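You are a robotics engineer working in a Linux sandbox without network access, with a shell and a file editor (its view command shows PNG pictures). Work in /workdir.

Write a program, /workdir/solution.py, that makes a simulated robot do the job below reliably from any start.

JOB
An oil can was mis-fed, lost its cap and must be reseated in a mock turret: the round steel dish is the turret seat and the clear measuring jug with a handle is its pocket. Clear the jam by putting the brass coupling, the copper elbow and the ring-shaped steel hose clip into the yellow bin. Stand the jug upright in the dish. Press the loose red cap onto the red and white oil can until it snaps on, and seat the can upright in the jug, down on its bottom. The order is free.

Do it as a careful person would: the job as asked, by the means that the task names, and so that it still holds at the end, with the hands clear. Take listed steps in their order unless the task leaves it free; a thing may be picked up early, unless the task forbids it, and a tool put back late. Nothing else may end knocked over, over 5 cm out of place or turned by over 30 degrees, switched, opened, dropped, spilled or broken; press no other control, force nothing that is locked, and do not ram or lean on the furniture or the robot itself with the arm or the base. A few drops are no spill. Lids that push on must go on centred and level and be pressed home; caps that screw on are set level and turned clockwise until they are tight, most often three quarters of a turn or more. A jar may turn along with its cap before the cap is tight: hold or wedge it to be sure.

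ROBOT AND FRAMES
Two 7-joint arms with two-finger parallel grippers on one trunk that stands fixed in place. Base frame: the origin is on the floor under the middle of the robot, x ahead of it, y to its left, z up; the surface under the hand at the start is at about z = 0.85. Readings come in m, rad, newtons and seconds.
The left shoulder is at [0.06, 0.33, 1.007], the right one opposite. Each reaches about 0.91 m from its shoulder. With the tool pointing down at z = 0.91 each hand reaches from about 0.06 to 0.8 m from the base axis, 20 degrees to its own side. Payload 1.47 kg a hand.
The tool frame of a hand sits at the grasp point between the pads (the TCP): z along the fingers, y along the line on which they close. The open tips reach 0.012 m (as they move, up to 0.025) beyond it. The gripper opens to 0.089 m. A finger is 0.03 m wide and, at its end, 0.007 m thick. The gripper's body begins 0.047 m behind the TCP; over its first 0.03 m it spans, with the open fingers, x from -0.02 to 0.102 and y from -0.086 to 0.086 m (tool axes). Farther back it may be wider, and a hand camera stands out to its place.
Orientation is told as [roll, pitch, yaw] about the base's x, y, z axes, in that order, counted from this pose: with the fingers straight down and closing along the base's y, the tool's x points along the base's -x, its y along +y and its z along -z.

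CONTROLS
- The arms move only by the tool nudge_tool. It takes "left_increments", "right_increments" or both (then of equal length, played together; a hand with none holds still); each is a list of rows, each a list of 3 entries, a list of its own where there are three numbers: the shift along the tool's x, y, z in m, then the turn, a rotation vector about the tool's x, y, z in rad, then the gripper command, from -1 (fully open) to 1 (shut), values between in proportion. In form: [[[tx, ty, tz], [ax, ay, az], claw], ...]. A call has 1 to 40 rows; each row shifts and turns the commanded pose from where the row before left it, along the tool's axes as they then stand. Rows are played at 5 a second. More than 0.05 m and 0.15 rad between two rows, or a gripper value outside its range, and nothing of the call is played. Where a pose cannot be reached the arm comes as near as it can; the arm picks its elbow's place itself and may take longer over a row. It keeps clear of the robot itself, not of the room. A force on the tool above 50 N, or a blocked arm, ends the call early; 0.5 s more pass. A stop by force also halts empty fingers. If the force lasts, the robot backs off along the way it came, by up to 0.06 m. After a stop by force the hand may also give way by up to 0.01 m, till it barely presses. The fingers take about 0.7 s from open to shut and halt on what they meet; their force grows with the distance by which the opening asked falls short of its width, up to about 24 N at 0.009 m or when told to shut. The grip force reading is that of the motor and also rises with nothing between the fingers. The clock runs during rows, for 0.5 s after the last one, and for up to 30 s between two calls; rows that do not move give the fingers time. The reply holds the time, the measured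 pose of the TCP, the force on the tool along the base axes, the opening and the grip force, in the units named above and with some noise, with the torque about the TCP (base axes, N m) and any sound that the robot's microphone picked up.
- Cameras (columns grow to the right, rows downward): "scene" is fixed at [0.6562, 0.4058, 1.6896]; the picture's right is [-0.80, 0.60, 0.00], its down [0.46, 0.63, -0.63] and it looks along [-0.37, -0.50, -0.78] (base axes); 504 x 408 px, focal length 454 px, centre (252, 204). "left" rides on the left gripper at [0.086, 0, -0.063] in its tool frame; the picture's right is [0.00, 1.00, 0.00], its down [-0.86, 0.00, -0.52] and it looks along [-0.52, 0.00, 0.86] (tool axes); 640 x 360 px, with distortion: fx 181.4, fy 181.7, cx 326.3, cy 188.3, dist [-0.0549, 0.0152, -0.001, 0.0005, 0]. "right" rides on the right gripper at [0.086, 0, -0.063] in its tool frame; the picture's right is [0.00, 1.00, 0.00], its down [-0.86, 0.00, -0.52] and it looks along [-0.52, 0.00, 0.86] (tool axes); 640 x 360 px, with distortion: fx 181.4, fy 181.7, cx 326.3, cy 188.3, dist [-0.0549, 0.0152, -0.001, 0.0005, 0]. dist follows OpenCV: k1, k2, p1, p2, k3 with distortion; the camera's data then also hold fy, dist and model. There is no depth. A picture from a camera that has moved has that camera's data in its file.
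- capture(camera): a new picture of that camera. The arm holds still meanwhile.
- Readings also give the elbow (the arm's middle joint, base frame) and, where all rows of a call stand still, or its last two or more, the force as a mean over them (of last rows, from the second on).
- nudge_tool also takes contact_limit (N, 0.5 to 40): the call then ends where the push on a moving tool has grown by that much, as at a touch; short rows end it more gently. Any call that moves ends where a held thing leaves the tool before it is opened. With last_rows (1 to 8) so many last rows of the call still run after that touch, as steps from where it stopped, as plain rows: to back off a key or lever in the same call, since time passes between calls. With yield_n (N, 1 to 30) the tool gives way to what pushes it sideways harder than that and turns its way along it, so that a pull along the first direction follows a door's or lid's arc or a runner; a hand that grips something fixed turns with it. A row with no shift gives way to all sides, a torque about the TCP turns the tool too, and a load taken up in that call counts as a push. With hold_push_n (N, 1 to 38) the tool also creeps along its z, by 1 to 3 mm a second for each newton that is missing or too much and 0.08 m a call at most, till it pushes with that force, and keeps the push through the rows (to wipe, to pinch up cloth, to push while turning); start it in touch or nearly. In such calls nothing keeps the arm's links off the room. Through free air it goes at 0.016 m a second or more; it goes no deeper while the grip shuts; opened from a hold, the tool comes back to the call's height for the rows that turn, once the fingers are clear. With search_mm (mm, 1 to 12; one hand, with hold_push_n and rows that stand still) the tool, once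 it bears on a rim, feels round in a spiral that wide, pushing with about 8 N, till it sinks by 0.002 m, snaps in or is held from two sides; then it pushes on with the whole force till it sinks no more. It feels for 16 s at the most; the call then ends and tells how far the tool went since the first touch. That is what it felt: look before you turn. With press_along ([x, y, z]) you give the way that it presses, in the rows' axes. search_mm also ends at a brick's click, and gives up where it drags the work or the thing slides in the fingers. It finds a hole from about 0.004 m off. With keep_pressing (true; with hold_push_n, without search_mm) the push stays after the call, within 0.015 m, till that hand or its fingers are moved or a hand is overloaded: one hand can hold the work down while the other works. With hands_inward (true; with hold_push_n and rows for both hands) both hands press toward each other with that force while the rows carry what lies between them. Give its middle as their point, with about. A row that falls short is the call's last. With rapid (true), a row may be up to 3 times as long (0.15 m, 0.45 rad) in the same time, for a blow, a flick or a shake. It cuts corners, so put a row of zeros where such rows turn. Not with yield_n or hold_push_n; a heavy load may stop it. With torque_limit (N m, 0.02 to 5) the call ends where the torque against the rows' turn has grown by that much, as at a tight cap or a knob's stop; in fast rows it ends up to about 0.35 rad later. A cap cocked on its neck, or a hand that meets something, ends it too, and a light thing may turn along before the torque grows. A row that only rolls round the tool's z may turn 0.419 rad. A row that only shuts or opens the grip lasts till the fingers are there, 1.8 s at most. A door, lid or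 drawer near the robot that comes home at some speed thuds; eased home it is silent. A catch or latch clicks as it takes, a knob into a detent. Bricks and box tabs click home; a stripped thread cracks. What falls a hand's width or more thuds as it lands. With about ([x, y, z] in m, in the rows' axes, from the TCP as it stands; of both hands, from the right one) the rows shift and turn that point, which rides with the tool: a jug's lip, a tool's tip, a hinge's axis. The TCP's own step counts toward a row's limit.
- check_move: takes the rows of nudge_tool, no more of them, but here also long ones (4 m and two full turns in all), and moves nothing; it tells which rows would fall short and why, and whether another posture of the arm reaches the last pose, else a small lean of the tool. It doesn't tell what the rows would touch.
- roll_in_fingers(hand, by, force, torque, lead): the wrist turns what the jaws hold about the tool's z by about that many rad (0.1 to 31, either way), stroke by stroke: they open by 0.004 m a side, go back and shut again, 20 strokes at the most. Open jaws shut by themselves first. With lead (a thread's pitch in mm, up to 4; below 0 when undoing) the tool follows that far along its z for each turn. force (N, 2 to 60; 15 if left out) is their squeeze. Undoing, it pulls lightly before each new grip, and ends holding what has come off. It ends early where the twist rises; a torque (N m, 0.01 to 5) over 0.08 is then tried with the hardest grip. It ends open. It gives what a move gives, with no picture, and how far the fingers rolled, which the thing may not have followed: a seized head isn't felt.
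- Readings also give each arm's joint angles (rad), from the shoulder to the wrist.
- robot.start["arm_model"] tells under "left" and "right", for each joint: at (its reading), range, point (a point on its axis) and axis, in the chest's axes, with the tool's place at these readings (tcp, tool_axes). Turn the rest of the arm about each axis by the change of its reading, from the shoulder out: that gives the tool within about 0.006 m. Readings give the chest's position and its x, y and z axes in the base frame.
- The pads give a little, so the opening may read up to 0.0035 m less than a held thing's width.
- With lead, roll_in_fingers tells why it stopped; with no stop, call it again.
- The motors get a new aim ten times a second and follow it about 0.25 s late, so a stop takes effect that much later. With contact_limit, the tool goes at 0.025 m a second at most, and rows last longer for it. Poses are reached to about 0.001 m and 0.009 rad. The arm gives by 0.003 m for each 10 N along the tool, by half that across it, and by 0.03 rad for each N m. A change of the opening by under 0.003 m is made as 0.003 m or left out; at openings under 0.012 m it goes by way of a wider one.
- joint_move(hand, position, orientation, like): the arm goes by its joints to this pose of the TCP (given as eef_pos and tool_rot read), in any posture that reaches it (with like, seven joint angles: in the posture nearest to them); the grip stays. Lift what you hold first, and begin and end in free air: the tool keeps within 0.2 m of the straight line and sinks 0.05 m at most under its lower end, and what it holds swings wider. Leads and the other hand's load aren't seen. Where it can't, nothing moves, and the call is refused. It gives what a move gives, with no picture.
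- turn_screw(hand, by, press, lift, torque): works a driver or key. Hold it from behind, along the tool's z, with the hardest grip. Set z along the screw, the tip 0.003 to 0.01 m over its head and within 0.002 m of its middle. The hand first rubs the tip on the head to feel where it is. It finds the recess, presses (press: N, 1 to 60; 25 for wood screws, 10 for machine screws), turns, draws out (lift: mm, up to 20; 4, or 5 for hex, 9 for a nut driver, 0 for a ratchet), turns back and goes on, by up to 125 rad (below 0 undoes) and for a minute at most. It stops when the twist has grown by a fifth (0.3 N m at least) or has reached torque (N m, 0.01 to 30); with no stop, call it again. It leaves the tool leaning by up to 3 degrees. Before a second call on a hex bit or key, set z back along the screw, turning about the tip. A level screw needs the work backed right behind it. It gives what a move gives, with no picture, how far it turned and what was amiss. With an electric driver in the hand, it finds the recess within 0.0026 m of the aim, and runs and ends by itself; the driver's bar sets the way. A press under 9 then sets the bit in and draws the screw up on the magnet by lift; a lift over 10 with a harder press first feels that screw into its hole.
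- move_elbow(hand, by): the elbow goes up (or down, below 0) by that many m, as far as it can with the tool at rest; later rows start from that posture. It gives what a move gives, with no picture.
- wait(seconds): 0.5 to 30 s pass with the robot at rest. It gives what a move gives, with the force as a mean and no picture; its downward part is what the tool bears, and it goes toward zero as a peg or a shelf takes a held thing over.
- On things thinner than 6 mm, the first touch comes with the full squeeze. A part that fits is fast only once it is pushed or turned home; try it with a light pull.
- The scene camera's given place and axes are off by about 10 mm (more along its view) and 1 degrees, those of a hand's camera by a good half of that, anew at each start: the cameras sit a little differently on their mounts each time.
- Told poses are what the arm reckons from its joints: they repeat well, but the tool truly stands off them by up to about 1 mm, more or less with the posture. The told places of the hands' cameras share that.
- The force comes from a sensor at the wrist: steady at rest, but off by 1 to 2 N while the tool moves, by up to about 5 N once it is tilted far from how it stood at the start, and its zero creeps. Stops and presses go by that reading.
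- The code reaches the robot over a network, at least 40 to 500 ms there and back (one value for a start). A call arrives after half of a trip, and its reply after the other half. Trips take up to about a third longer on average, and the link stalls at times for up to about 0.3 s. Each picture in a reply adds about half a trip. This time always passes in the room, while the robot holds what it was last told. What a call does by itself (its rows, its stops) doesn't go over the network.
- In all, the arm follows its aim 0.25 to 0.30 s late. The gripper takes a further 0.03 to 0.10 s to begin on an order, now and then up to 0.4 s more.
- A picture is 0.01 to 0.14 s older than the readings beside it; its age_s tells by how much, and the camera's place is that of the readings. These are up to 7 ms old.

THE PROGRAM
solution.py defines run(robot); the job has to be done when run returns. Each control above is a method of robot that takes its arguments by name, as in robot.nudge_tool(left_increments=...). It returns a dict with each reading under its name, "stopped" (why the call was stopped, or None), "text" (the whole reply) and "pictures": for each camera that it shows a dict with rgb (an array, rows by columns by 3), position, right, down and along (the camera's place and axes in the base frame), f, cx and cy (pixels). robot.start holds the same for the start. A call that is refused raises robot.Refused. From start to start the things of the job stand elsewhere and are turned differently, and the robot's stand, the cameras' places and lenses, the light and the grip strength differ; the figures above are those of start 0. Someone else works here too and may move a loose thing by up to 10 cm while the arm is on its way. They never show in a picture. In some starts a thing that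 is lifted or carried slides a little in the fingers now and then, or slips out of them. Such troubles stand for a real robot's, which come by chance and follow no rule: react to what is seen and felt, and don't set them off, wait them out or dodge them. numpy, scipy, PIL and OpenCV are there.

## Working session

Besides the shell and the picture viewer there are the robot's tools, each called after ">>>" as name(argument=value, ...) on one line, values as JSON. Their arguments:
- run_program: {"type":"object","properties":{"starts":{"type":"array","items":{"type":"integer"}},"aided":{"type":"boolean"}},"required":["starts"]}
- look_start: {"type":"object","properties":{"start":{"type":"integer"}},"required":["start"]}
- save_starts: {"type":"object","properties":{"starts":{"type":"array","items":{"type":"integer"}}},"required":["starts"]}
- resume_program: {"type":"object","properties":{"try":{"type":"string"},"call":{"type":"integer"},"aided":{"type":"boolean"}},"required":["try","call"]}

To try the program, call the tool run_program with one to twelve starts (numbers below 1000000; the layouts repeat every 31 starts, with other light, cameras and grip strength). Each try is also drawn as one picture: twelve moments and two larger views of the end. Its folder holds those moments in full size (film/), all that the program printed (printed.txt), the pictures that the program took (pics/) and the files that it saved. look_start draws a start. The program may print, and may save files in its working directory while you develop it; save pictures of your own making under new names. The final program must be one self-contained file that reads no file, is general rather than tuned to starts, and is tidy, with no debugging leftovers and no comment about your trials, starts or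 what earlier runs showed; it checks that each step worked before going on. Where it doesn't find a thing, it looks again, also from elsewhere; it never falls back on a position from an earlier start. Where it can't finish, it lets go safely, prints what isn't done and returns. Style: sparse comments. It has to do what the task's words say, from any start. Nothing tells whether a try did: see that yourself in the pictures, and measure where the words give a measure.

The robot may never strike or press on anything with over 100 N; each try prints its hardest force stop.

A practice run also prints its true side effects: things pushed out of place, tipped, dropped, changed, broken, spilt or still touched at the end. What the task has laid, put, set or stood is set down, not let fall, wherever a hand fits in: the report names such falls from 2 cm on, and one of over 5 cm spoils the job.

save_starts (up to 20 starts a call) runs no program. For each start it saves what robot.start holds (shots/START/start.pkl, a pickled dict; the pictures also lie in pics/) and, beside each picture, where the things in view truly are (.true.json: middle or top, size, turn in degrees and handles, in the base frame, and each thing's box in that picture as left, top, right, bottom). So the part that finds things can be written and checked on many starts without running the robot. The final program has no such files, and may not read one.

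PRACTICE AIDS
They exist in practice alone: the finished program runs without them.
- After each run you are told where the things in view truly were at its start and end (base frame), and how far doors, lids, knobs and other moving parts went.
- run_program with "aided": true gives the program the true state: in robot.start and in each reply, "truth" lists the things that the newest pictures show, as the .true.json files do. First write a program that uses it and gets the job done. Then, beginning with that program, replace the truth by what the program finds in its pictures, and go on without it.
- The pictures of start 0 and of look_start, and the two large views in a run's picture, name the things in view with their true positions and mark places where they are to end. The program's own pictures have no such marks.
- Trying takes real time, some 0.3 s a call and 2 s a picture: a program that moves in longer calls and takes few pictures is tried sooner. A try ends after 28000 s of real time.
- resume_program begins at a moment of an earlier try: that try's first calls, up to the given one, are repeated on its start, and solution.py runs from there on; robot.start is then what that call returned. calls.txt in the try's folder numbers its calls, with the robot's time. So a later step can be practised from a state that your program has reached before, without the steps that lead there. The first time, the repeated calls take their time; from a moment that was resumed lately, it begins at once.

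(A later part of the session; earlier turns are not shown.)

>>> run_program(starts=[0,1,14,2], aided=true)

```text
start 0: the program ran to its end; ended at 273 s after 133 calls; force stops 0; side effects: none; picture: runs/006_start0/film.png
truly, at the start (base frame, m): fluxed brass coupling middle [0.335, -0.354, 0.878], turned -1.0 degrees; parts bin middle [0.42, -0.51, 0.912], turned 90.0 degrees; copper elbow middle [0.335, -0.296, 0.876], turned -1.0 degrees; hose clip middle [0.514, -0.246, 0.856], turned -6.0 degrees; measuring jug middle [0.463, 0.091, 0.922], turned -24.0 degrees; steel parts dish middle [0.335, -0.324, 0.871], turned -1.0 degrees; penetrating oil can middle [0.566, -0.147, 0.931], turned 155.0 degrees; lid middle [0.36, -0.05, 0.873], turned 0.0 degrees; copper pipe offcut middle [0.402, -0.485, 0.862], turned 3.0 degrees; copper pipe offcut middle [0.39, -0.517, 0.862], turned 0.0 degrees; copper pipe offcut middle [0.402, -0.537, 0.862], turned -3.0 degrees; washing-up liquid middle [0.67, -0.01, 0.962], turned -90.0 degrees
truly, at the end (base frame, m): fluxed brass coupling middle [0.465, -0.553, 0.877], turned 180.0 degrees; parts bin middle [0.42, -0.51, 0.912], turned 90.0 degrees; copper elbow middle [0.463, -0.478, 0.866], turned -177.0 degrees; hose clip middle [0.47, -0.552, 0.86], turned -28.0 degrees; measuring jug middle [0.346, -0.332, 0.936], turned -24.0 degrees; steel parts dish middle [0.335, -0.324, 0.871], turned 0.0 degrees; penetrating oil can middle [0.333, -0.327, 0.949], turned 155.0 degrees; lid middle [0.333, -0.327, 1.021], turned 1.0 degrees; copper pipe offcut middle [0.402, -0.485, 0.862], turned 3.0 degrees; copper pipe offcut middle [0.39, -0.517, 0.862], turned 0.0 degrees; copper pipe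 offcut middle [0.4, -0.537, 0.862], turned -3.0 degrees; kitchen scale tare button middle [0.384, 0.375, 0.869], slid to -0.0 (shut 0.0, open 0.002); kitchen scale middle [0.47, 0.43, 0.859], turned -90.0 degrees
truly, parts that move: kitchen scale tare button slides from 0 (shut) to 2 (open) mm: -0 at the start, -0 to -0 on the way, -0 at the end
[ 0.469 -0.541  0.881 -1.571  0.384  0.   ] 0.38
   bin stop [ 0.0019 -0.0003  0.004   0.0033  0.002  -0.0046] [-0.3, 0.5, -0.2]
STEP elbow 90.6
   choose [ 0.334 -0.302  0.892 -1.588  0.     0.   ] 0.96
   choose [ 0.334 -0.302  0.892 -1.588  0.     0.   ] 0.96
   choose [ 0.466 -0.478  0.88   1.571  0.384  0.   ] 0.48
   choose [ 0.466 -0.478  0.88   1.571  0.384  0.   ] 0.38
   bin stop [-0.0003 -0.0003  0.0105 -0.0021 -0.004  -0.0046] [0.2, 0.4, -0.6]
STEP coupling 124.9
   choose [ 0.335 -0.354  0.891  1.553  0.     0.   ] 1.29
   choose [ 0.335 -0.354  0.891  1.553  0.     0.   ] 1.29
   choose [ 0.464 -0.542  0.879 -1.571  0.384  0.   ] 1.48
SETBACK coupling it slipped out of the fingers 135.6 stopped in row 4 (right hand): the held thing left the tool; the commanded pose is now the measured one [ 0.336 -0.358  0.976  1.505  0.007  0.   ] 0.0
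[{'name': 'fluxed brass coupling', 'centre': [0.333, -0.351, 0.878], 'size': [0.052, 0.031, 0.027], 'yaw': -4.0, 'tilt': 0, 'foot_top_z': [0.864, 0.891]}]
STEP coupling 159.6
   choose [ 0.333 -0.351  0.891  1.501  0.     0.   ] 1.14
   choose [ 0.333 -0.351  0.891  1.501  0.     0.   ] 1.04
   choose [ 0.464 -0.542  0.879 -1.571  0.384  0.   ] 7.4
   choose [ 0.464 -0.542  0.879 -1.571  0.384  0.   ] 7.3
   bin stop [ 0.0008  0.001   0.0167 -0.002   0.      0.0019] [0.5, 0.4, 0.6]
STEP jug 196.1
   choose [ 0.427  0.045  0.987 -0.419  0.     0.079] 0.03
   choose [ 0.427  0.045  0.987 -0.419  0.     0.079] 0.0
   jug weight 1.3 0.0059
   choose [ 0.311 -0.377  1.001 -0.418 -0.002  0.075] 0.0
   choose [ 0.311 -0.377  1.001 -0.418 -0.002  0.075] 0.0
   jug stop True [-0.0015 -0.0015 -0.0002 -0.001  -0.      0.002 ] [0.0, 0.6, -0.1]
STEP cap 225.9
   choose [ 0.36  -0.05   0.874 -0.524  0.     0.   ] 0.0
   choose [ 0.36  -0.05   0.874 -0.524  0.     0.   ] 0.0
   choose [ 0.565 -0.147  1.004 -0.524 -0.002 -0.002] 0.0
   choose [ 0.565 -0.147  1.004 -0.524 -0.002 -0.002] 0.0
   cap touch [-0.0005  0.0003  0.0013  0.      0.      0.    ] [0.8, 0.8, 0.7]
   press [-0.0005  0.0002  0.0011 -0.      0.002  -0.    ] [0.3, 0.9, 5.4] 
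   press [-0.0004  0.0001  0.0009 -0.      0.004   0.002 ] [-0.9, 1.0, 9.9] 
   press [-0.0002  0.0004 -0.0002 -0.      0.009   0.002 ] [1.1, 1.5, 11.8] snap
STEP can 252.7
   can weight 3.5
   choose [ 0.332 -0.326  1.025 -0.524  0.007 -0.002] 0.0
   choose [ 0.332 -0.326  1.025 -0.524  0.007 -0.002] 0.0
   can stop True [ 0.0011 -0.0005 -0.0032  0.     -0.      0.002 ] [-0.1, 0.5, -2.3]

start 1: the program ran to its end; ended at 106 s after 48 calls; force stops 0; side effects: coupling is still touched; picture: runs/006_start1/film.png
truly, at the start (base frame, m): fluxed brass coupling middle [0.327, -0.151, 0.878], turned 0.0 degrees; parts bin middle [0.302, -0.349, 0.912], turned -175.0 degrees; copper elbow middle [0.327, -0.093, 0.876], turned 0.0 degrees; hose clip middle [0.551, -0.244, 0.856], turned -145.0 degrees; measuring jug middle [0.32, 0.159, 0.922], turned 10.0 degrees; steel parts dish middle [0.327, -0.121, 0.871], turned 0.0 degrees; penetrating oil can middle [0.483, 0.129, 0.931], turned -79.0 degrees; copper pipe offcut middle [0.33, -0.365, 0.862], turned 92.0 degrees; copper pipe offcut middle [0.312, -0.378, 0.862], turned 95.0 degrees; copper pipe offcut middle [0.279, -0.369, 0.862], turned 98.0 degrees; lid middle [0.31, 0.0, 0.873], turned 0.0 degrees; parts bin middle [0.56, -0.528, 0.912], turned -90.0 degrees; washer middle [0.567, -0.499, 0.855], turned 0.0 degrees; washer middle [0.511, -0.53, 0.855], turned 0.0 degrees
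truly, at the end (base frame, m): fluxed brass coupling middle [0.333, -0.292, 1.036], turned 5.0 degrees; parts bin middle [0.302, -0.349, 0.912], turned -175.0 degrees; copper elbow middle [0.344, -0.303, 0.875], turned -87.0 degrees; hose clip middle [0.334, -0.297, 0.86], turned -67.0 degrees; measuring jug middle [0.32, 0.159, 0.922], turned 10.0 degrees; steel parts dish middle [0.327, -0.121, 0.871], turned 0.0 degrees; penetrating oil can middle [0.483, 0.129, 0.931], turned -79.0 degrees; copper pipe offcut middle [0.331, -0.37, 0.862], turned 92.0 degrees; copper pipe offcut middle [0.312, -0.378, 0.862], turned 95.0 degrees; copper pipe offcut middle [0.279, -0.369, 0.862], turned 98.0 degrees; washer middle [0.511, -0.501, 0.855], turned 0.0 degrees; lid middle [0.31, 0.0, 0.873], turned 0.0 degrees; washer middle [0.54, -0.499, 0.855], turned 0.0 degrees; washer middle [0.511, -0.53, 0.855], turned 0.0 degrees; washer middle [0.567, -0.499, 0.855], turned 0.0 degrees; parts bin middle [0.56, -0.528, 0.912], turned -90.0 degrees
truly, parts that move: kitchen scale tare button slides from 0 (shut) to 2 (open) mm: -0 at the start, -0 to -0 on the way, -0 at the end
STEP clip 24.1
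   choose [ 0.553 -0.247  0.875 -1.222  0.     0.   ] 0.83
   choose [ 0.553 -0.247  0.875 -1.222  0.     0.   ] 0.82
   choose [ 0.329 -0.297  0.881  0.087  0.384  0.   ] 0.42
   choose [ 0.329 -0.297  0.881  0.087  0.384  0.   ] 0.38
   bin stop [-0.0004  0.0007  0.0074 -0.0005  0.      0.0028] [0.3, 0.1, -0.6]
STEP elbow 51.3
   choose [ 0.327 -0.099  0.892  1.571  0.     0.   ] 1.0
   choose [ 0.327 -0.099  0.892  1.571  0.     0.   ] 0.96
   choose [ 0.329 -0.299  0.88   0.087  0.384  0.   ] 3.43
   choose [ 0.329 -0.299  0.88   0.087  0.384  0.   ] 3.38
   bin stop [-0.0014 -0.001   0.0123  0.0028  0.005  -0.0037] [0.4, 0.0, 0.4]
STEP coupling 82.2
   choose [ 0.327 -0.151  0.893  0.     0.     0.   ] 0.99
   choose [ 0.327 -0.151  0.893  0.     0.     0.   ] 0.99
   choose [ 0.328 -0.292  0.881  0.087  0.384  0.   ] 4.39
   choose [ 0.328 -0.292  0.881  0.087  0.384  0.   ] 4.38
   bin stop [-0.0006  0.0002  0.0379  0.0021 -0.005   0.0019] [0.0, 0.4, 0.1]
SETBACK coupling the hand met the bin 102.6 None [ 0.327 -0.292  1.051  0.089  0.384  0.   ] 0.0308
[{'name': 'fluxed brass coupling', 'centre': [0.333, -0.292, 1.036], 'size': [0.052, 0.031, 0.027], 'yaw': 5.0, 'tilt': 22, 'foot_top_z': [1.013, 1.058]}]

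start 14: the program ran to its end; ended at 206 s after 90 calls; force stops 0; side effects: none; picture: runs/006_start14/film.png
truly, at the start (base frame, m): fluxed brass coupling middle [0.587, -0.284, 0.878], turned 52.0 degrees; parts bin middle [0.57, -0.463, 0.912], turned 90.0 degrees; copper elbow middle [0.541, -0.248, 0.876], turned 52.0 degrees; hose clip middle [0.753, -0.392, 0.856], turned -114.0 degrees; measuring jug middle [0.476, 0.066, 0.922], turned -88.0 degrees; steel parts dish middle [0.563, -0.265, 0.871], turned 52.0 degrees; penetrating oil can middle [0.708, -0.003, 0.931], turned 69.0 degrees; lid middle [0.51, -0.1, 0.873], turned 0.0 degrees
truly, at the end (base frame, m): fluxed brass coupling middle [0.626, -0.499, 0.878], turned -90.0 degrees; parts bin middle [0.57, -0.463, 0.912], turned 90.0 degrees; copper elbow middle [0.615, -0.43, 0.866], turned -177.0 degrees; hose clip middle [0.62, -0.498, 0.86], turned -178.0 degrees; measuring jug middle [0.573, -0.277, 0.936], turned -59.0 degrees; steel parts dish middle [0.563, -0.265, 0.871], turned 52.0 degrees; penetrating oil can middle [0.567, -0.266, 0.949], turned 69.0 degrees; lid middle [0.567, -0.266, 1.021], turned 60.0 degrees; copper pipe offcut middle [0.54, -0.47, 0.862], turned 0.0 degrees; copper pipe offcut middle [0.552, -0.49, 0.862], turned -3.0 degrees; washing-up liquid middle [0.82, -0.06, 0.962], turned -90.0 degrees; lab beaker middle [0.898, -0.173, 0.897], turned 0.0 degrees
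truly, parts that move: kitchen scale tare button slides from 0 (shut) to 2 (open) mm: -0 at the start, -0 to -0 on the way, -0 at the end
STEP clip 24.3
   choose [ 0.752 -0.392  0.877 -0.419  0.209  0.   ] 4.29
   choose [ 0.752 -0.392  0.877 -0.419  0.209  0.   ] 4.25
   choose [ 0.619 -0.494  0.881 -1.571  0.384  0.   ] 0.42
   choose [ 0.619 -0.494  0.881 -1.571  0.384  0.   ] 0.38
   bin stop [0.0008 0.0011 0.0047 0.0002 0.001  0.    ] [0.2, -0.2, -0.5]
STEP elbow 56.1
   choose [ 0.545 -0.252  0.892 -0.663  0.     0.   ] 0.99
   choose [ 0.545 -0.252  0.892 -0.663  0.     0.   ] 0.96
   choose [ 0.616 -0.431  0.88   1.571  0.384  0.   ] 0.45
   choose [ 0.616 -0.431  0.88   1.571  0.384  0.   ] 0.38
   bin stop [-0.0004 -0.0012  0.0109 -0.0015  0.      0.0019] [0.1, 0.2, 1.5]
STEP coupling 87.5
   choose [ 0.587 -0.284  0.893  0.908  0.     0.   ] 1.06
   choose [ 0.587 -0.284  0.893  0.908  0.     0.   ] 1.04
   choose [ 0.625 -0.494  0.881 -1.571  0.384  0.   ] 1.46
   choose [ 0.625 -0.494  0.881 -1.571  0.384  0.   ] 1.38
   bin stop [-0.0002  0.0019  0.0225  0.005   0.002   0.0019] [0.0, -0.3, -0.7]
STEP jug 120.6
   choose [ 0.419  0.078  0.987 -1.536  0.     0.079] 0.0
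   choose [ 0.419  0.078  0.987 -1.536  0.     0.079] 0.0
   jug weight 1.5 0.0059
   choose [ 0.517 -0.294  1.002 -1.019 -0.002  0.077] 0.02
   choose [ 0.517 -0.294  1.002 -1.019 -0.002  0.077] 0.0
   jug stop True [-0.0011 -0.0009 -0.0005 -0.0068 -0.002   0.005 ] [-0.1, 0.2, 0.5]
STEP cap 152.8
   choose [ 0.51  -0.1    0.879 -1.047  0.419  0.   ] 0.42
   choose [ 0.51  -0.1    0.879 -1.047  0.419  0.   ] 0.42
   choose [ 0.707 -0.004  1.008  0.002  0.417 -0.004] 0.03
   choose [ 0.707 -0.004  1.008  0.002  0.417 -0.004] 0.0
   cap touch [-0.0007  0.0009  0.0011  0.0006 -0.002  -0.0009] [-0.4, -0.3, 2.3]
   press [-0.0004  0.0007  0.001   0.0006  0.002  -0.0009] [-0.3, -0.2, 5.2] 
   press [-0.0003  0.0008  0.0009  0.0014  0.004   0.0009] [-0.9, -0.9, 8.4] 
   press [-0.0005  0.0007  0.0006  0.0022  0.007   0.0027] [-2.3, -1.3, 11.5] 
   press [-0.0007  0.0008 -0.0003  0.0017  0.007  -0.0027] [-3.0, -1.1, 13.8] snap
STEP can 182.9
   can weight 2.8
   choose [ 0.564 -0.265  1.029  0.004  0.424 -0.006] 0.0
   choose [ 0.564 -0.265  1.029  0.004  0.424 -0.006] 0.0
   can stop True [ 0.0009 -0.0019 -0.003   0.0008 -0.001   0.0018] [0.2, 0.1, -0.1]

start 2: the program ran to its end; ended at 188 s after 89 calls; force stops 0; side effects: none; picture: runs/006_start2/film.png
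truly, at the start (base frame, m): fluxed brass coupling middle [0.364, -0.281, 0.878], turned 91.0 degrees; parts bin middle [0.352, -0.49, 0.912], turned 90.0 degrees; copper elbow middle [0.306, -0.283, 0.876], turned 91.0 degrees; hose clip middle [0.489, -0.331, 0.856], turned -87.0 degrees; measuring jug middle [0.332, 0.14, 0.922], turned 7.0 degrees; steel parts dish middle [0.334, -0.282, 0.871], turned 91.0 degrees; penetrating oil can middle [0.525, -0.246, 0.931], turned -88.0 degrees; lid middle [0.36, -0.1, 0.873], turned 0.0 degrees; copper pipe offcut middle [0.334, -0.465, 0.862], turned 3.0 degrees; copper pipe offcut middle [0.322, -0.497, 0.862], turned 0.0 degrees; copper pipe offcut middle [0.334, -0.517, 0.862], turned -3.0 degrees; washing-up liquid middle [0.67, -0.06, 0.962], turned -90.0 degrees
truly, at the end (base frame, m): fluxed brass coupling middle [0.406, -0.448, 0.878], turned -86.0 degrees; parts bin middle [0.352, -0.49, 0.912], turned 90.0 degrees; copper elbow middle [0.4, -0.53, 0.866], turned 9.0 degrees; hose clip middle [0.402, -0.455, 0.86], turned -18.0 degrees; measuring jug middle [0.347, -0.281, 0.936], turned 9.0 degrees; steel parts dish middle [0.334, -0.282, 0.871], turned 91.0 degrees; penetrating oil can middle [0.333, -0.283, 0.949], turned -88.0 degrees; lid middle [0.333, -0.283, 1.021], turned 0.0 degrees; copper pipe offcut middle [0.334, -0.465, 0.862], turned 3.0 degrees; copper pipe offcut middle [0.322, -0.497, 0.862], turned 0.0 degrees; copper pipe offcut middle [0.328, -0.517, 0.862], turned -3.0 degrees; kitchen scale tare button middle [0.384, 0.325, 0.869], slid to -0.0 (shut 0.0, open 0.002); lab beaker middle [0.68, -0.2, 0.897], turned 0.0 degrees; kitchen scale middle [0.47, 0.38, 0.859], turned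 -90.0 degrees; washing-up liquid middle [0.67, -0.06, 0.962], turned -90.0 degrees
truly, parts that move: kitchen scale tare button slides from 0 (shut) to 2 (open) mm: -0 at the start, -0 to -0 on the way, -0 at the end
STEP clip 29.3
   choose [ 0.488 -0.332  0.877  0.314  0.209  0.   ] 1.83
   choose [ 0.488 -0.332  0.877  0.314  0.209  0.   ] 1.77
   choose [ 0.402 -0.459  0.881  1.571  0.384  0.   ] 0.42
   choose [ 0.402 -0.459  0.881  1.571  0.384  0.   ] 0.38
   bin stop [ 0.0015 -0.001   0.006   0.0003  0.002   0.0037] [0.0, -0.2, 0.9]
STEP elbow 57.0
   choose [ 0.312 -0.283  0.892  0.017  0.     0.   ] 1.01
   choose [ 0.312 -0.283  0.892  0.017  0.     0.   ] 0.96
   choose [ 0.399 -0.521  0.88  -1.571  0.384  0.   ] 0.43
   choose [ 0.399 -0.521  0.88  -1.571  0.384  0.   ] 0.38
   bin stop [-0.0003  0.0003  0.0098  0.0029  0.007   0.0065] [0.4, 0.0, -1.2]
STEP coupling 86.4
   choose [ 0.364 -0.281  0.893 -1.553  0.     0.   ] 1.0
   choose [ 0.364 -0.281  0.893 -1.553  0.     0.   ] 1.0
   choose [ 0.407 -0.459  0.881  1.571  0.384  0.   ] 1.48
   choose [ 0.407 -0.459  0.881  1.571  0.384  0.   ] 1.38
   bin stop [ 0.0002 -0.0006  0.0226 -0.0082  0.002   0.    ] [0.2, 0.0, 1.9]
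STEP jug 117.7
   choose [0.325 0.082 0.987 0.122 0.    0.079] 0.04
   choose [0.325 0.082 0.987 0.122 0.    0.079] 0.0
   jug weight 1.7000000000000002 0.006
   choose [ 0.34  -0.339  1.002  0.125 -0.005  0.08 ] 0.01
   choose [ 0.34  -0.339  1.002  0.125 -0.005  0.08 ] 0.01
   jug stop True [ 0.0001 -0.0011  0.      0.002  -0.     -0.    ] [-0.5, 0.2, 0.2]
STEP cap 144.8
   choose [ 0.36  -0.1    0.874  0.     0.     0.   ] 0.0
   choose [ 0.36  -0.1    0.874  0.     0.     0.   ] 0.0
   choose [ 0.524 -0.246  1.004  0.004 -0.004  0.   ] 0.01
   choose [ 0.524 -0.246  1.004  0.004 -0.004  0.   ] 0.01
   cap touch [-0.0002  0.0003  0.001   0.      0.      0.    ] [-0.1, 0.2, 0.8]
   press [-0.0004  0.0003  0.0009  0.      0.004   0.002 ] [0.6, -0.1, 4.6] 
   press [-0.0003  0.0003  0.0007  0.      0.008   0.002 ] [-1.1, 0.2, 9.3] 
   press [ 0.0001  0.0001 -0.0003  0.      0.008   0.004 ] [-1.2, -1.3, 12.4] snap
STEP can 169.1
   can weight 3.3000000000000003
   choose [ 0.331 -0.283  1.025  0.002  0.005  0.005] 0.0
   choose [ 0.331 -0.283  1.025  0.002  0.005  0.005] 0.0
   can stop True [ 0.0004  0.0001 -0.0029 -0.     -0.002  -0.001 ] [-0.1, 0.4, -2.6]
```

```bash
cd /workdir/dev; ls -la; cat p_head.py p_arm.py
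```

```text
total 5276
drwxr-xr-x 2 agent agent    4096 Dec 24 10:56 .
drwxr-xr-x 7 agent agent    4096 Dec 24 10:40 ..
-rw-r--r-- 1 agent agent    2202 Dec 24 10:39 base.py
-rw-r--r-- 1 agent agent    1859 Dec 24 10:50 cal0.py
-rw-r--r-- 1 agent agent    1164 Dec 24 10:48 cam.py
-rw-r--r-- 1 agent agent     176 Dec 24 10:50 corr5.npy
-rw-r--r-- 1 agent agent     952 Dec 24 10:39 e1.py
-rw-r--r-- 1 agent agent    2735 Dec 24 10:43 e2.py
-rw-r--r-- 1 agent agent 2688387 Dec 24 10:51 m1.png
-rw-r--r-- 1 agent agent 2620513 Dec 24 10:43 m2.png
-rw-r--r-- 1 agent agent     622 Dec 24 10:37 mont.py
-rw-r--r-- 1 agent agent     909 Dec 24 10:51 orth.py
-rw-r--r-- 1 agent agent    2674 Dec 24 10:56 p_aid.py
-rw-r--r-- 1 agent agent    9744 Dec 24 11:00 p_arm.py
-rw-r--r-- 1 agent agent    2046 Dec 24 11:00 p_head.py
-rw-r--r-- 1 agent agent   13117 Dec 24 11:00 p_job.py
-rw-r--r-- 1 agent agent     118 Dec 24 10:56 p_tail_aid.py
-rw-r--r-- 1 agent agent     719 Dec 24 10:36 tab.py
-rw-r--r-- 1 agent agent     916 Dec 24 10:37 tab2.py
"""Clear a jammed mock turret, stand the jug in the dish, cap the oil can and seat it in the jug.

The right arm does the work and its camera does the looking. Things are found by fitting their
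known shapes to the pictures; a place is (x, y, turn), a hand pose is (x, y, z, heading, pitch, roll).
"""
from itertools import product

import cv2
import numpy as np
from scipy.optimize import least_squares
from scipy.spatial import cKDTree
from scipy.spatial.transform import Rotation

TABLE = 0.85
DISH_FLOOR, DISH_TOP, DISH_RIM, DISH_BASE = 0.014, 0.042, 0.074, 0.062
JUG_FLOOR, JUG_TOP, JUG_RIM, JUG_BASE = 0.007, 0.145, 0.0585, 0.047
CAN_RADIUS, CAN_SHOULDER, CAN_TOP, CAP_HEIGHT = 0.033, 0.130, 0.162, 0.0455
BIN_LENGTH, BIN_WIDTH, BIN_TOP, BIN_FRONT, BIN_FLOOR = 0.1165, 0.074, 0.125, 0.062, 0.003
FULL_OPENING = 0.0888
UP = np.array([0, 0, 1.0, 0, 0, 0])


class Setback(Exception):
    """A step did not work and has to be tried again."""


class Slipped(Setback):
    """The hand has lost what it held."""


def wrap(angle):
    return (angle + np.pi) % (2 * np.pi) - np.pi


def unit(angle):
    return np.stack([np.cos(angle), np.sin(angle)], -1)


def turned(points, angle):
    c, s = np.cos(angle), np.sin(angle)
    return np.asarray(points, float) @ np.array([[c, s, 0], [-s, c, 0], [0, 0, 1]])


def placed(points, place, lift=0.0):
    return turned(points, place[2]) + [place[0], place[1], TABLE + lift]


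def ring(radius, z, count=48, centre=(0, 0)):
    angles = np.linspace(0, 2 * np.pi, count, endpoint=False)
    return np.column_stack([centre + radius * unit(angles), np.full(count, z)])


def block(xs, ys, zs, step=0.01):
    axes = [np.linspace(min(a), max(a), int(np.ceil(np.ptp(a) / step)) + 1) for a in (xs, ys, zs)]
    return np.stack(np.meshgrid(*axes), -1).reshape(-1, 3)


def disc(radius, z, step=0.006):
    inside = block((-radius, radius), (-radius, radius), (z, z), step)
    inside = inside[np.hypot(inside[:, 0], inside[:, 1]) < radius]
    return np.vstack([inside, ring(radius, z, int(1500 * radius))])


# ---------------------------------------------------------------- the arm

SHOULDER = np.array([0.06, -0.33, 1.007])
FLIP = np.diag([1.0, -1.0, -1.0])


def axes_of(pose):
    """Tool axes. The heading is the side that the camera is on; a pitch above 0 raises it."""
    return (Rotation.from_euler("z", pose[3]).as_matrix() @ FLIP
            @ Rotation.from_euler("XY", [pose[5], pose[4]]).as_matrix())


def bearing(point):
    return np.arctan2(point[1] - SHOULDER[1], point[0] - SHOULDER[0])


def hand_pose(point, heading, pitch=0.0, roll=0.0):
    """The heading is unwrapped into the range of the last joint."""
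    return np.array([*point, bearing(point) + wrap(heading - bearing(point)), pitch, roll])


def within_reach(pose):
    fingers = axes_of(pose)[:, 2]
    wrist = pose[:3] - 0.247 * fingers - SHOULDER
    along = wrist @ fingers
    across = np.linalg.norm(wrist - along * fingers) - 0.076
    return np.hypot(along, across) < 0.632


def tip_depth(opening):
    """How far the fingertips reach beyond the TCP."""
    return np.sqrt(0.055 ** 2 - (opening / 2 - 0.009) ** 2) - 0.0304


def finger_points(opening, side):
    tip, inner = tip_depth(opening), opening / 2
    return np.vstack([block((-0.015, 0.015), (inner, inner + 0.007), (tip, tip - 0.012), 0.005),
                      block((-0.016, 0.016), (inner, inner + 0.013), (tip - 0.012, tip - 0.045), 0.008)]
                     ) * [1, side, 1]


def body_points(opening):
    tip, inner = tip_depth(opening), opening / 2
    links = [[x, side * (inner + 0.014 + 0.036 * t), tip - 0.045 - 0.024 * t]
             for x in (-0.012, 0, 0.012) for side in (-1, 1) for t in np.linspace(0, 1, 6)]
    return np.vstack([links,
                      block((-0.021, 0.021), (-0.055, 0.055), (-0.047, -0.08), 0.012),
                      block((-0.033, 0.033), (-0.055, 0.055), (-0.095, -0.2), 0.022),
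                      block((-0.056, -0.03), (-0.02, 0.02), (-0.087, -0.122), 0.012),
                      block((0.08, 0.102), (-0.017, 0.017), (-0.072, -0.072), 0.012),
                      block((0.07, 0.11), (-0.017, 0.017), (-0.087, -0.1), 0.014),
                      block((0.04, 0.06), (0, 0), (-0.105, -0.105))])


class Arm:
    def __init__(self, robot):
        self.robot, self.reply, self.heard = robot, robot.start, ""
        self.claw = -1.0
        self.aim = np.zeros(6)
        self.aim[3] = bearing(self.reply["right_eef_pos"]) - self.reply["right_joint angles"][6]
        self.aim = self.pose

    @property
    def pose(self):
        axes = Rotation.from_euler("xyz", self.reply["right_tool_rot"]).as_matrix() @ np.diag([-1, 1, -1])
        heading, roll, pitch = Rotation.from_matrix(FLIP @ axes).as_euler("ZXY")
        return np.array([*self.reply["right_eef_pos"], self.aim[3] + wrap(-heading - self.aim[3]), pitch, roll])

    @property
    def opening(self):
        return self.reply["right_width"]

    @property
    def push(self):
        return self.reply["right_force"][2]

    def play(self, rows, **options):
        self.reply = self.robot.nudge_tool(right_increments=rows, **options)
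        self.heard += str(self.reply.get("heard", ""))
        if "left the tool" in (self.reply["stopped"] or ""):
            self.aim = self.pose
            raise Slipped("it slipped out of the fingers")
        return not self.reply["stopped"]

    def move(self, *poses, step=0.045, **options):
        """Goes through the poses in straight lines. False if the arm was stopped on the way."""
        rows, last = [], self.aim
        for pose in poses:
            turn = np.abs(pose[3:] - last[3:]).sum()
            count = int(max(np.linalg.norm(pose[:3] - last[:3]) / step, turn / min(0.145, 4 * step))) + 1
            for following in np.linspace(last, pose, count + 1)[1:]:
                axes = axes_of(last)
                rows.append([((following[:3] - last[:3]) @ axes).tolist(),
                             Rotation.from_matrix(axes.T @ axes_of(following)).as_rotvec().tolist(), self.claw])
                last = following
        self.aim = np.array(last)
        for first in range(0, len(rows), 40):
            if not self.play(rows[first:first + 40], **options):
                self.aim = self.pose
                return False
        return True

    def go(self, *poses, step=0.045):
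        """A move through free air that has to arrive."""
        arrived = self.move(*poses, step=step)
        error = self.pose - poses[-1]
        if not arrived or np.linalg.norm(error[:3]) > 0.005 or np.abs(error[3:]).max() > 0.04:
            self.aim = self.pose
            raise Setback(self.reply["stopped"] or "the arm fell short")

    def feel(self, pose, force=3.0, step=0.005):
        """A slow move that ends at a touch. True if it touched."""
        return not self.move(pose, step=step, contact_limit=force)

    def set_opening(self, opening):
        self.claw = float(np.clip(1 - 2 * opening / FULL_OPENING, -1, 1))

    def grip(self, opening):
        self.set_opening(opening)
        self.play([[[0, 0, 0], [0, 0, 0], self.claw]] * 3)

    def weigh(self):
        self.reply = self.robot.wait(seconds=0.5)
        return -self.push

    def park_left(self):
        position = np.array(self.reply["left_eef_pos"])
        shift = (np.array([0.3, 0.48, max(position[2], 1.25)]) - position) * [-1, 1, -1]
        count = int(np.linalg.norm(shift) / 0.045) + 1
        self.reply = self.robot.nudge_tool(left_increments=[[(shift / count).tolist(), [0, 0, 0], -1]] * count)


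# ---------------------------------------------------------------- keeping clear

def extruded(section, xs):
    return np.array([[x, y, z] for x in np.linspace(*xs, 14) for y, z in section])


def hexagon(xs):
    angles = np.radians(np.arange(0, 360, 20))
    radii = 0.0135 / np.cos(angles % (np.pi / 3) - np.pi / 6)
    return extruded(radii[:, None] * unit(angles) + [0, 0.0135], xs)


def pipe(xs):
    return extruded(ring(0.012, 0, 18, (0, 0.0125))[:, :2], xs)


def tops_of(name):
    """Points on the upper surface of a thing, in its own frame."""
    length, width = BIN_LENGTH, BIN_WIDTH
    return np.vstack({
        "bin": lambda: [block((-length, length), (side * width, side * (width - 0.004)), [BIN_TOP], 0.004)
                        for side in (-1, 1)]
        + [block((-length, 0.02 - length), (-width, width), [BIN_TOP], 0.005),
           block((length - 0.004, length), (-width, width), [BIN_FRONT], 0.004)],
        "dish": lambda: [ring(DISH_BASE + t * (DISH_RIM - DISH_BASE), DISH_FLOOR + t * (DISH_TOP - DISH_FLOOR), 120)
                         for t in np.linspace(0, 1, 5)],
        "jug": lambda: [ring(JUG_RIM, JUG_TOP, 90), block((0.06, 0.102), (-0.012, 0.012), [JUG_TOP], 0.006),
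                        block((-0.072, -0.06), (-0.015, 0.015), [JUG_TOP], 0.006)],
        "can": lambda: [disc(CAN_RADIUS, CAN_SHOULDER + 0.005), disc(0.017, CAN_TOP)],
        "cap": lambda: [disc(CAN_RADIUS, CAP_HEIGHT)],
        "beaker": lambda: [disc(0.04, 0.1)],
        "clip": lambda: [ring(0.0205, 0.012), block((0.02, 0.029), (-0.01, 0.018), [0.012], 0.004)],
        "coupling": lambda: [hexagon([-0.026, 0.026])],
        "elbow": lambda: [pipe([-0.008, 0.0365]), pipe([-0.008, 0.0365])[:, [1, 0, 2]]],
    }[name]())


class Obstacles:
    """Columns that stand on the table, given by their top points."""

    def __init__(self, tops):
        self.tops = tops
        columns = [tops - [0, 0, drop] for drop in np.arange(0, 0.24, 0.004)]
        self.tree = cKDTree(np.vstack([c[c[:, 2] > TABLE] for c in columns]))
        self.flat = cKDTree(tops[:, :2])

    def gap(self, pose, points, enough):
        """Least distance from points of the tool frame, as a share of what is enough."""
        distances = self.tree.query(points @ axes_of(pose).T + pose[:3], distance_upper_bound=enough)[0]
        return min(distances.min() / enough, 1.0)

    def safe_heights(self, poses, points, margin=0.035):
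        """The least height of the TCP at each pose that keeps the points over everything."""
        cell, corner = 0.005, np.array([-0.2, -1.3])
        heights = np.full((300, 440), TABLE, np.float32)
        np.maximum.at(heights, tuple(((self.tops[:, :2] - corner) / cell).astype(int).T), self.tops[:, 2])
        size = 2 * int(margin / cell) + 1
        heights = cv2.dilate(heights, cv2.getStructuringElement(cv2.MORPH_ELLIPSE, (size, size)))
        least = []
        for pose in poses:
            offsets = points @ axes_of(pose).T
            cells = ((offsets[:, :2] + pose[:2] - corner) / cell).astype(int)
            least.append((heights[tuple(cells.T)] - offsets[:, 2]).max() + 0.025)
        return np.array(least)

    def route(self, start, goal, points, floor):
        """A low path over everything: straight up, across, straight down."""
        best, best_cost = None, np.inf
        way = goal[:2] - start[:2]
        aside = np.array([-way[1], way[0]]) / (np.linalg.norm(way) + 1e-9)
        share = np.linspace(0, 1, int(max(np.linalg.norm(way) / 0.025, abs(goal[3] - start[3]) / 0.13)) + 2)
        for bend in (0, -0.05, 0.05, -0.1, 0.1, -0.15, 0.15):
            path = start + share[:, None] * (goal - start)
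            path[:, :2] += bend * np.sin(np.pi * share)[:, None] * aside
            least = np.maximum(self.safe_heights(path, points), floor)
            apart = np.abs(np.arange(len(path))[:, None] - np.arange(len(path)))
            path[:, 2] = np.maximum(path[:, 2], (least - 0.03 * np.maximum(apart - 1, 0)).max(1))
            cost = path[:, 2].max() + path[:, 2].mean() + abs(bend) + sum(not within_reach(p) for p in path)
            if cost < best_cost:
                best, best_cost = path, cost
        return [*best, goal]
```

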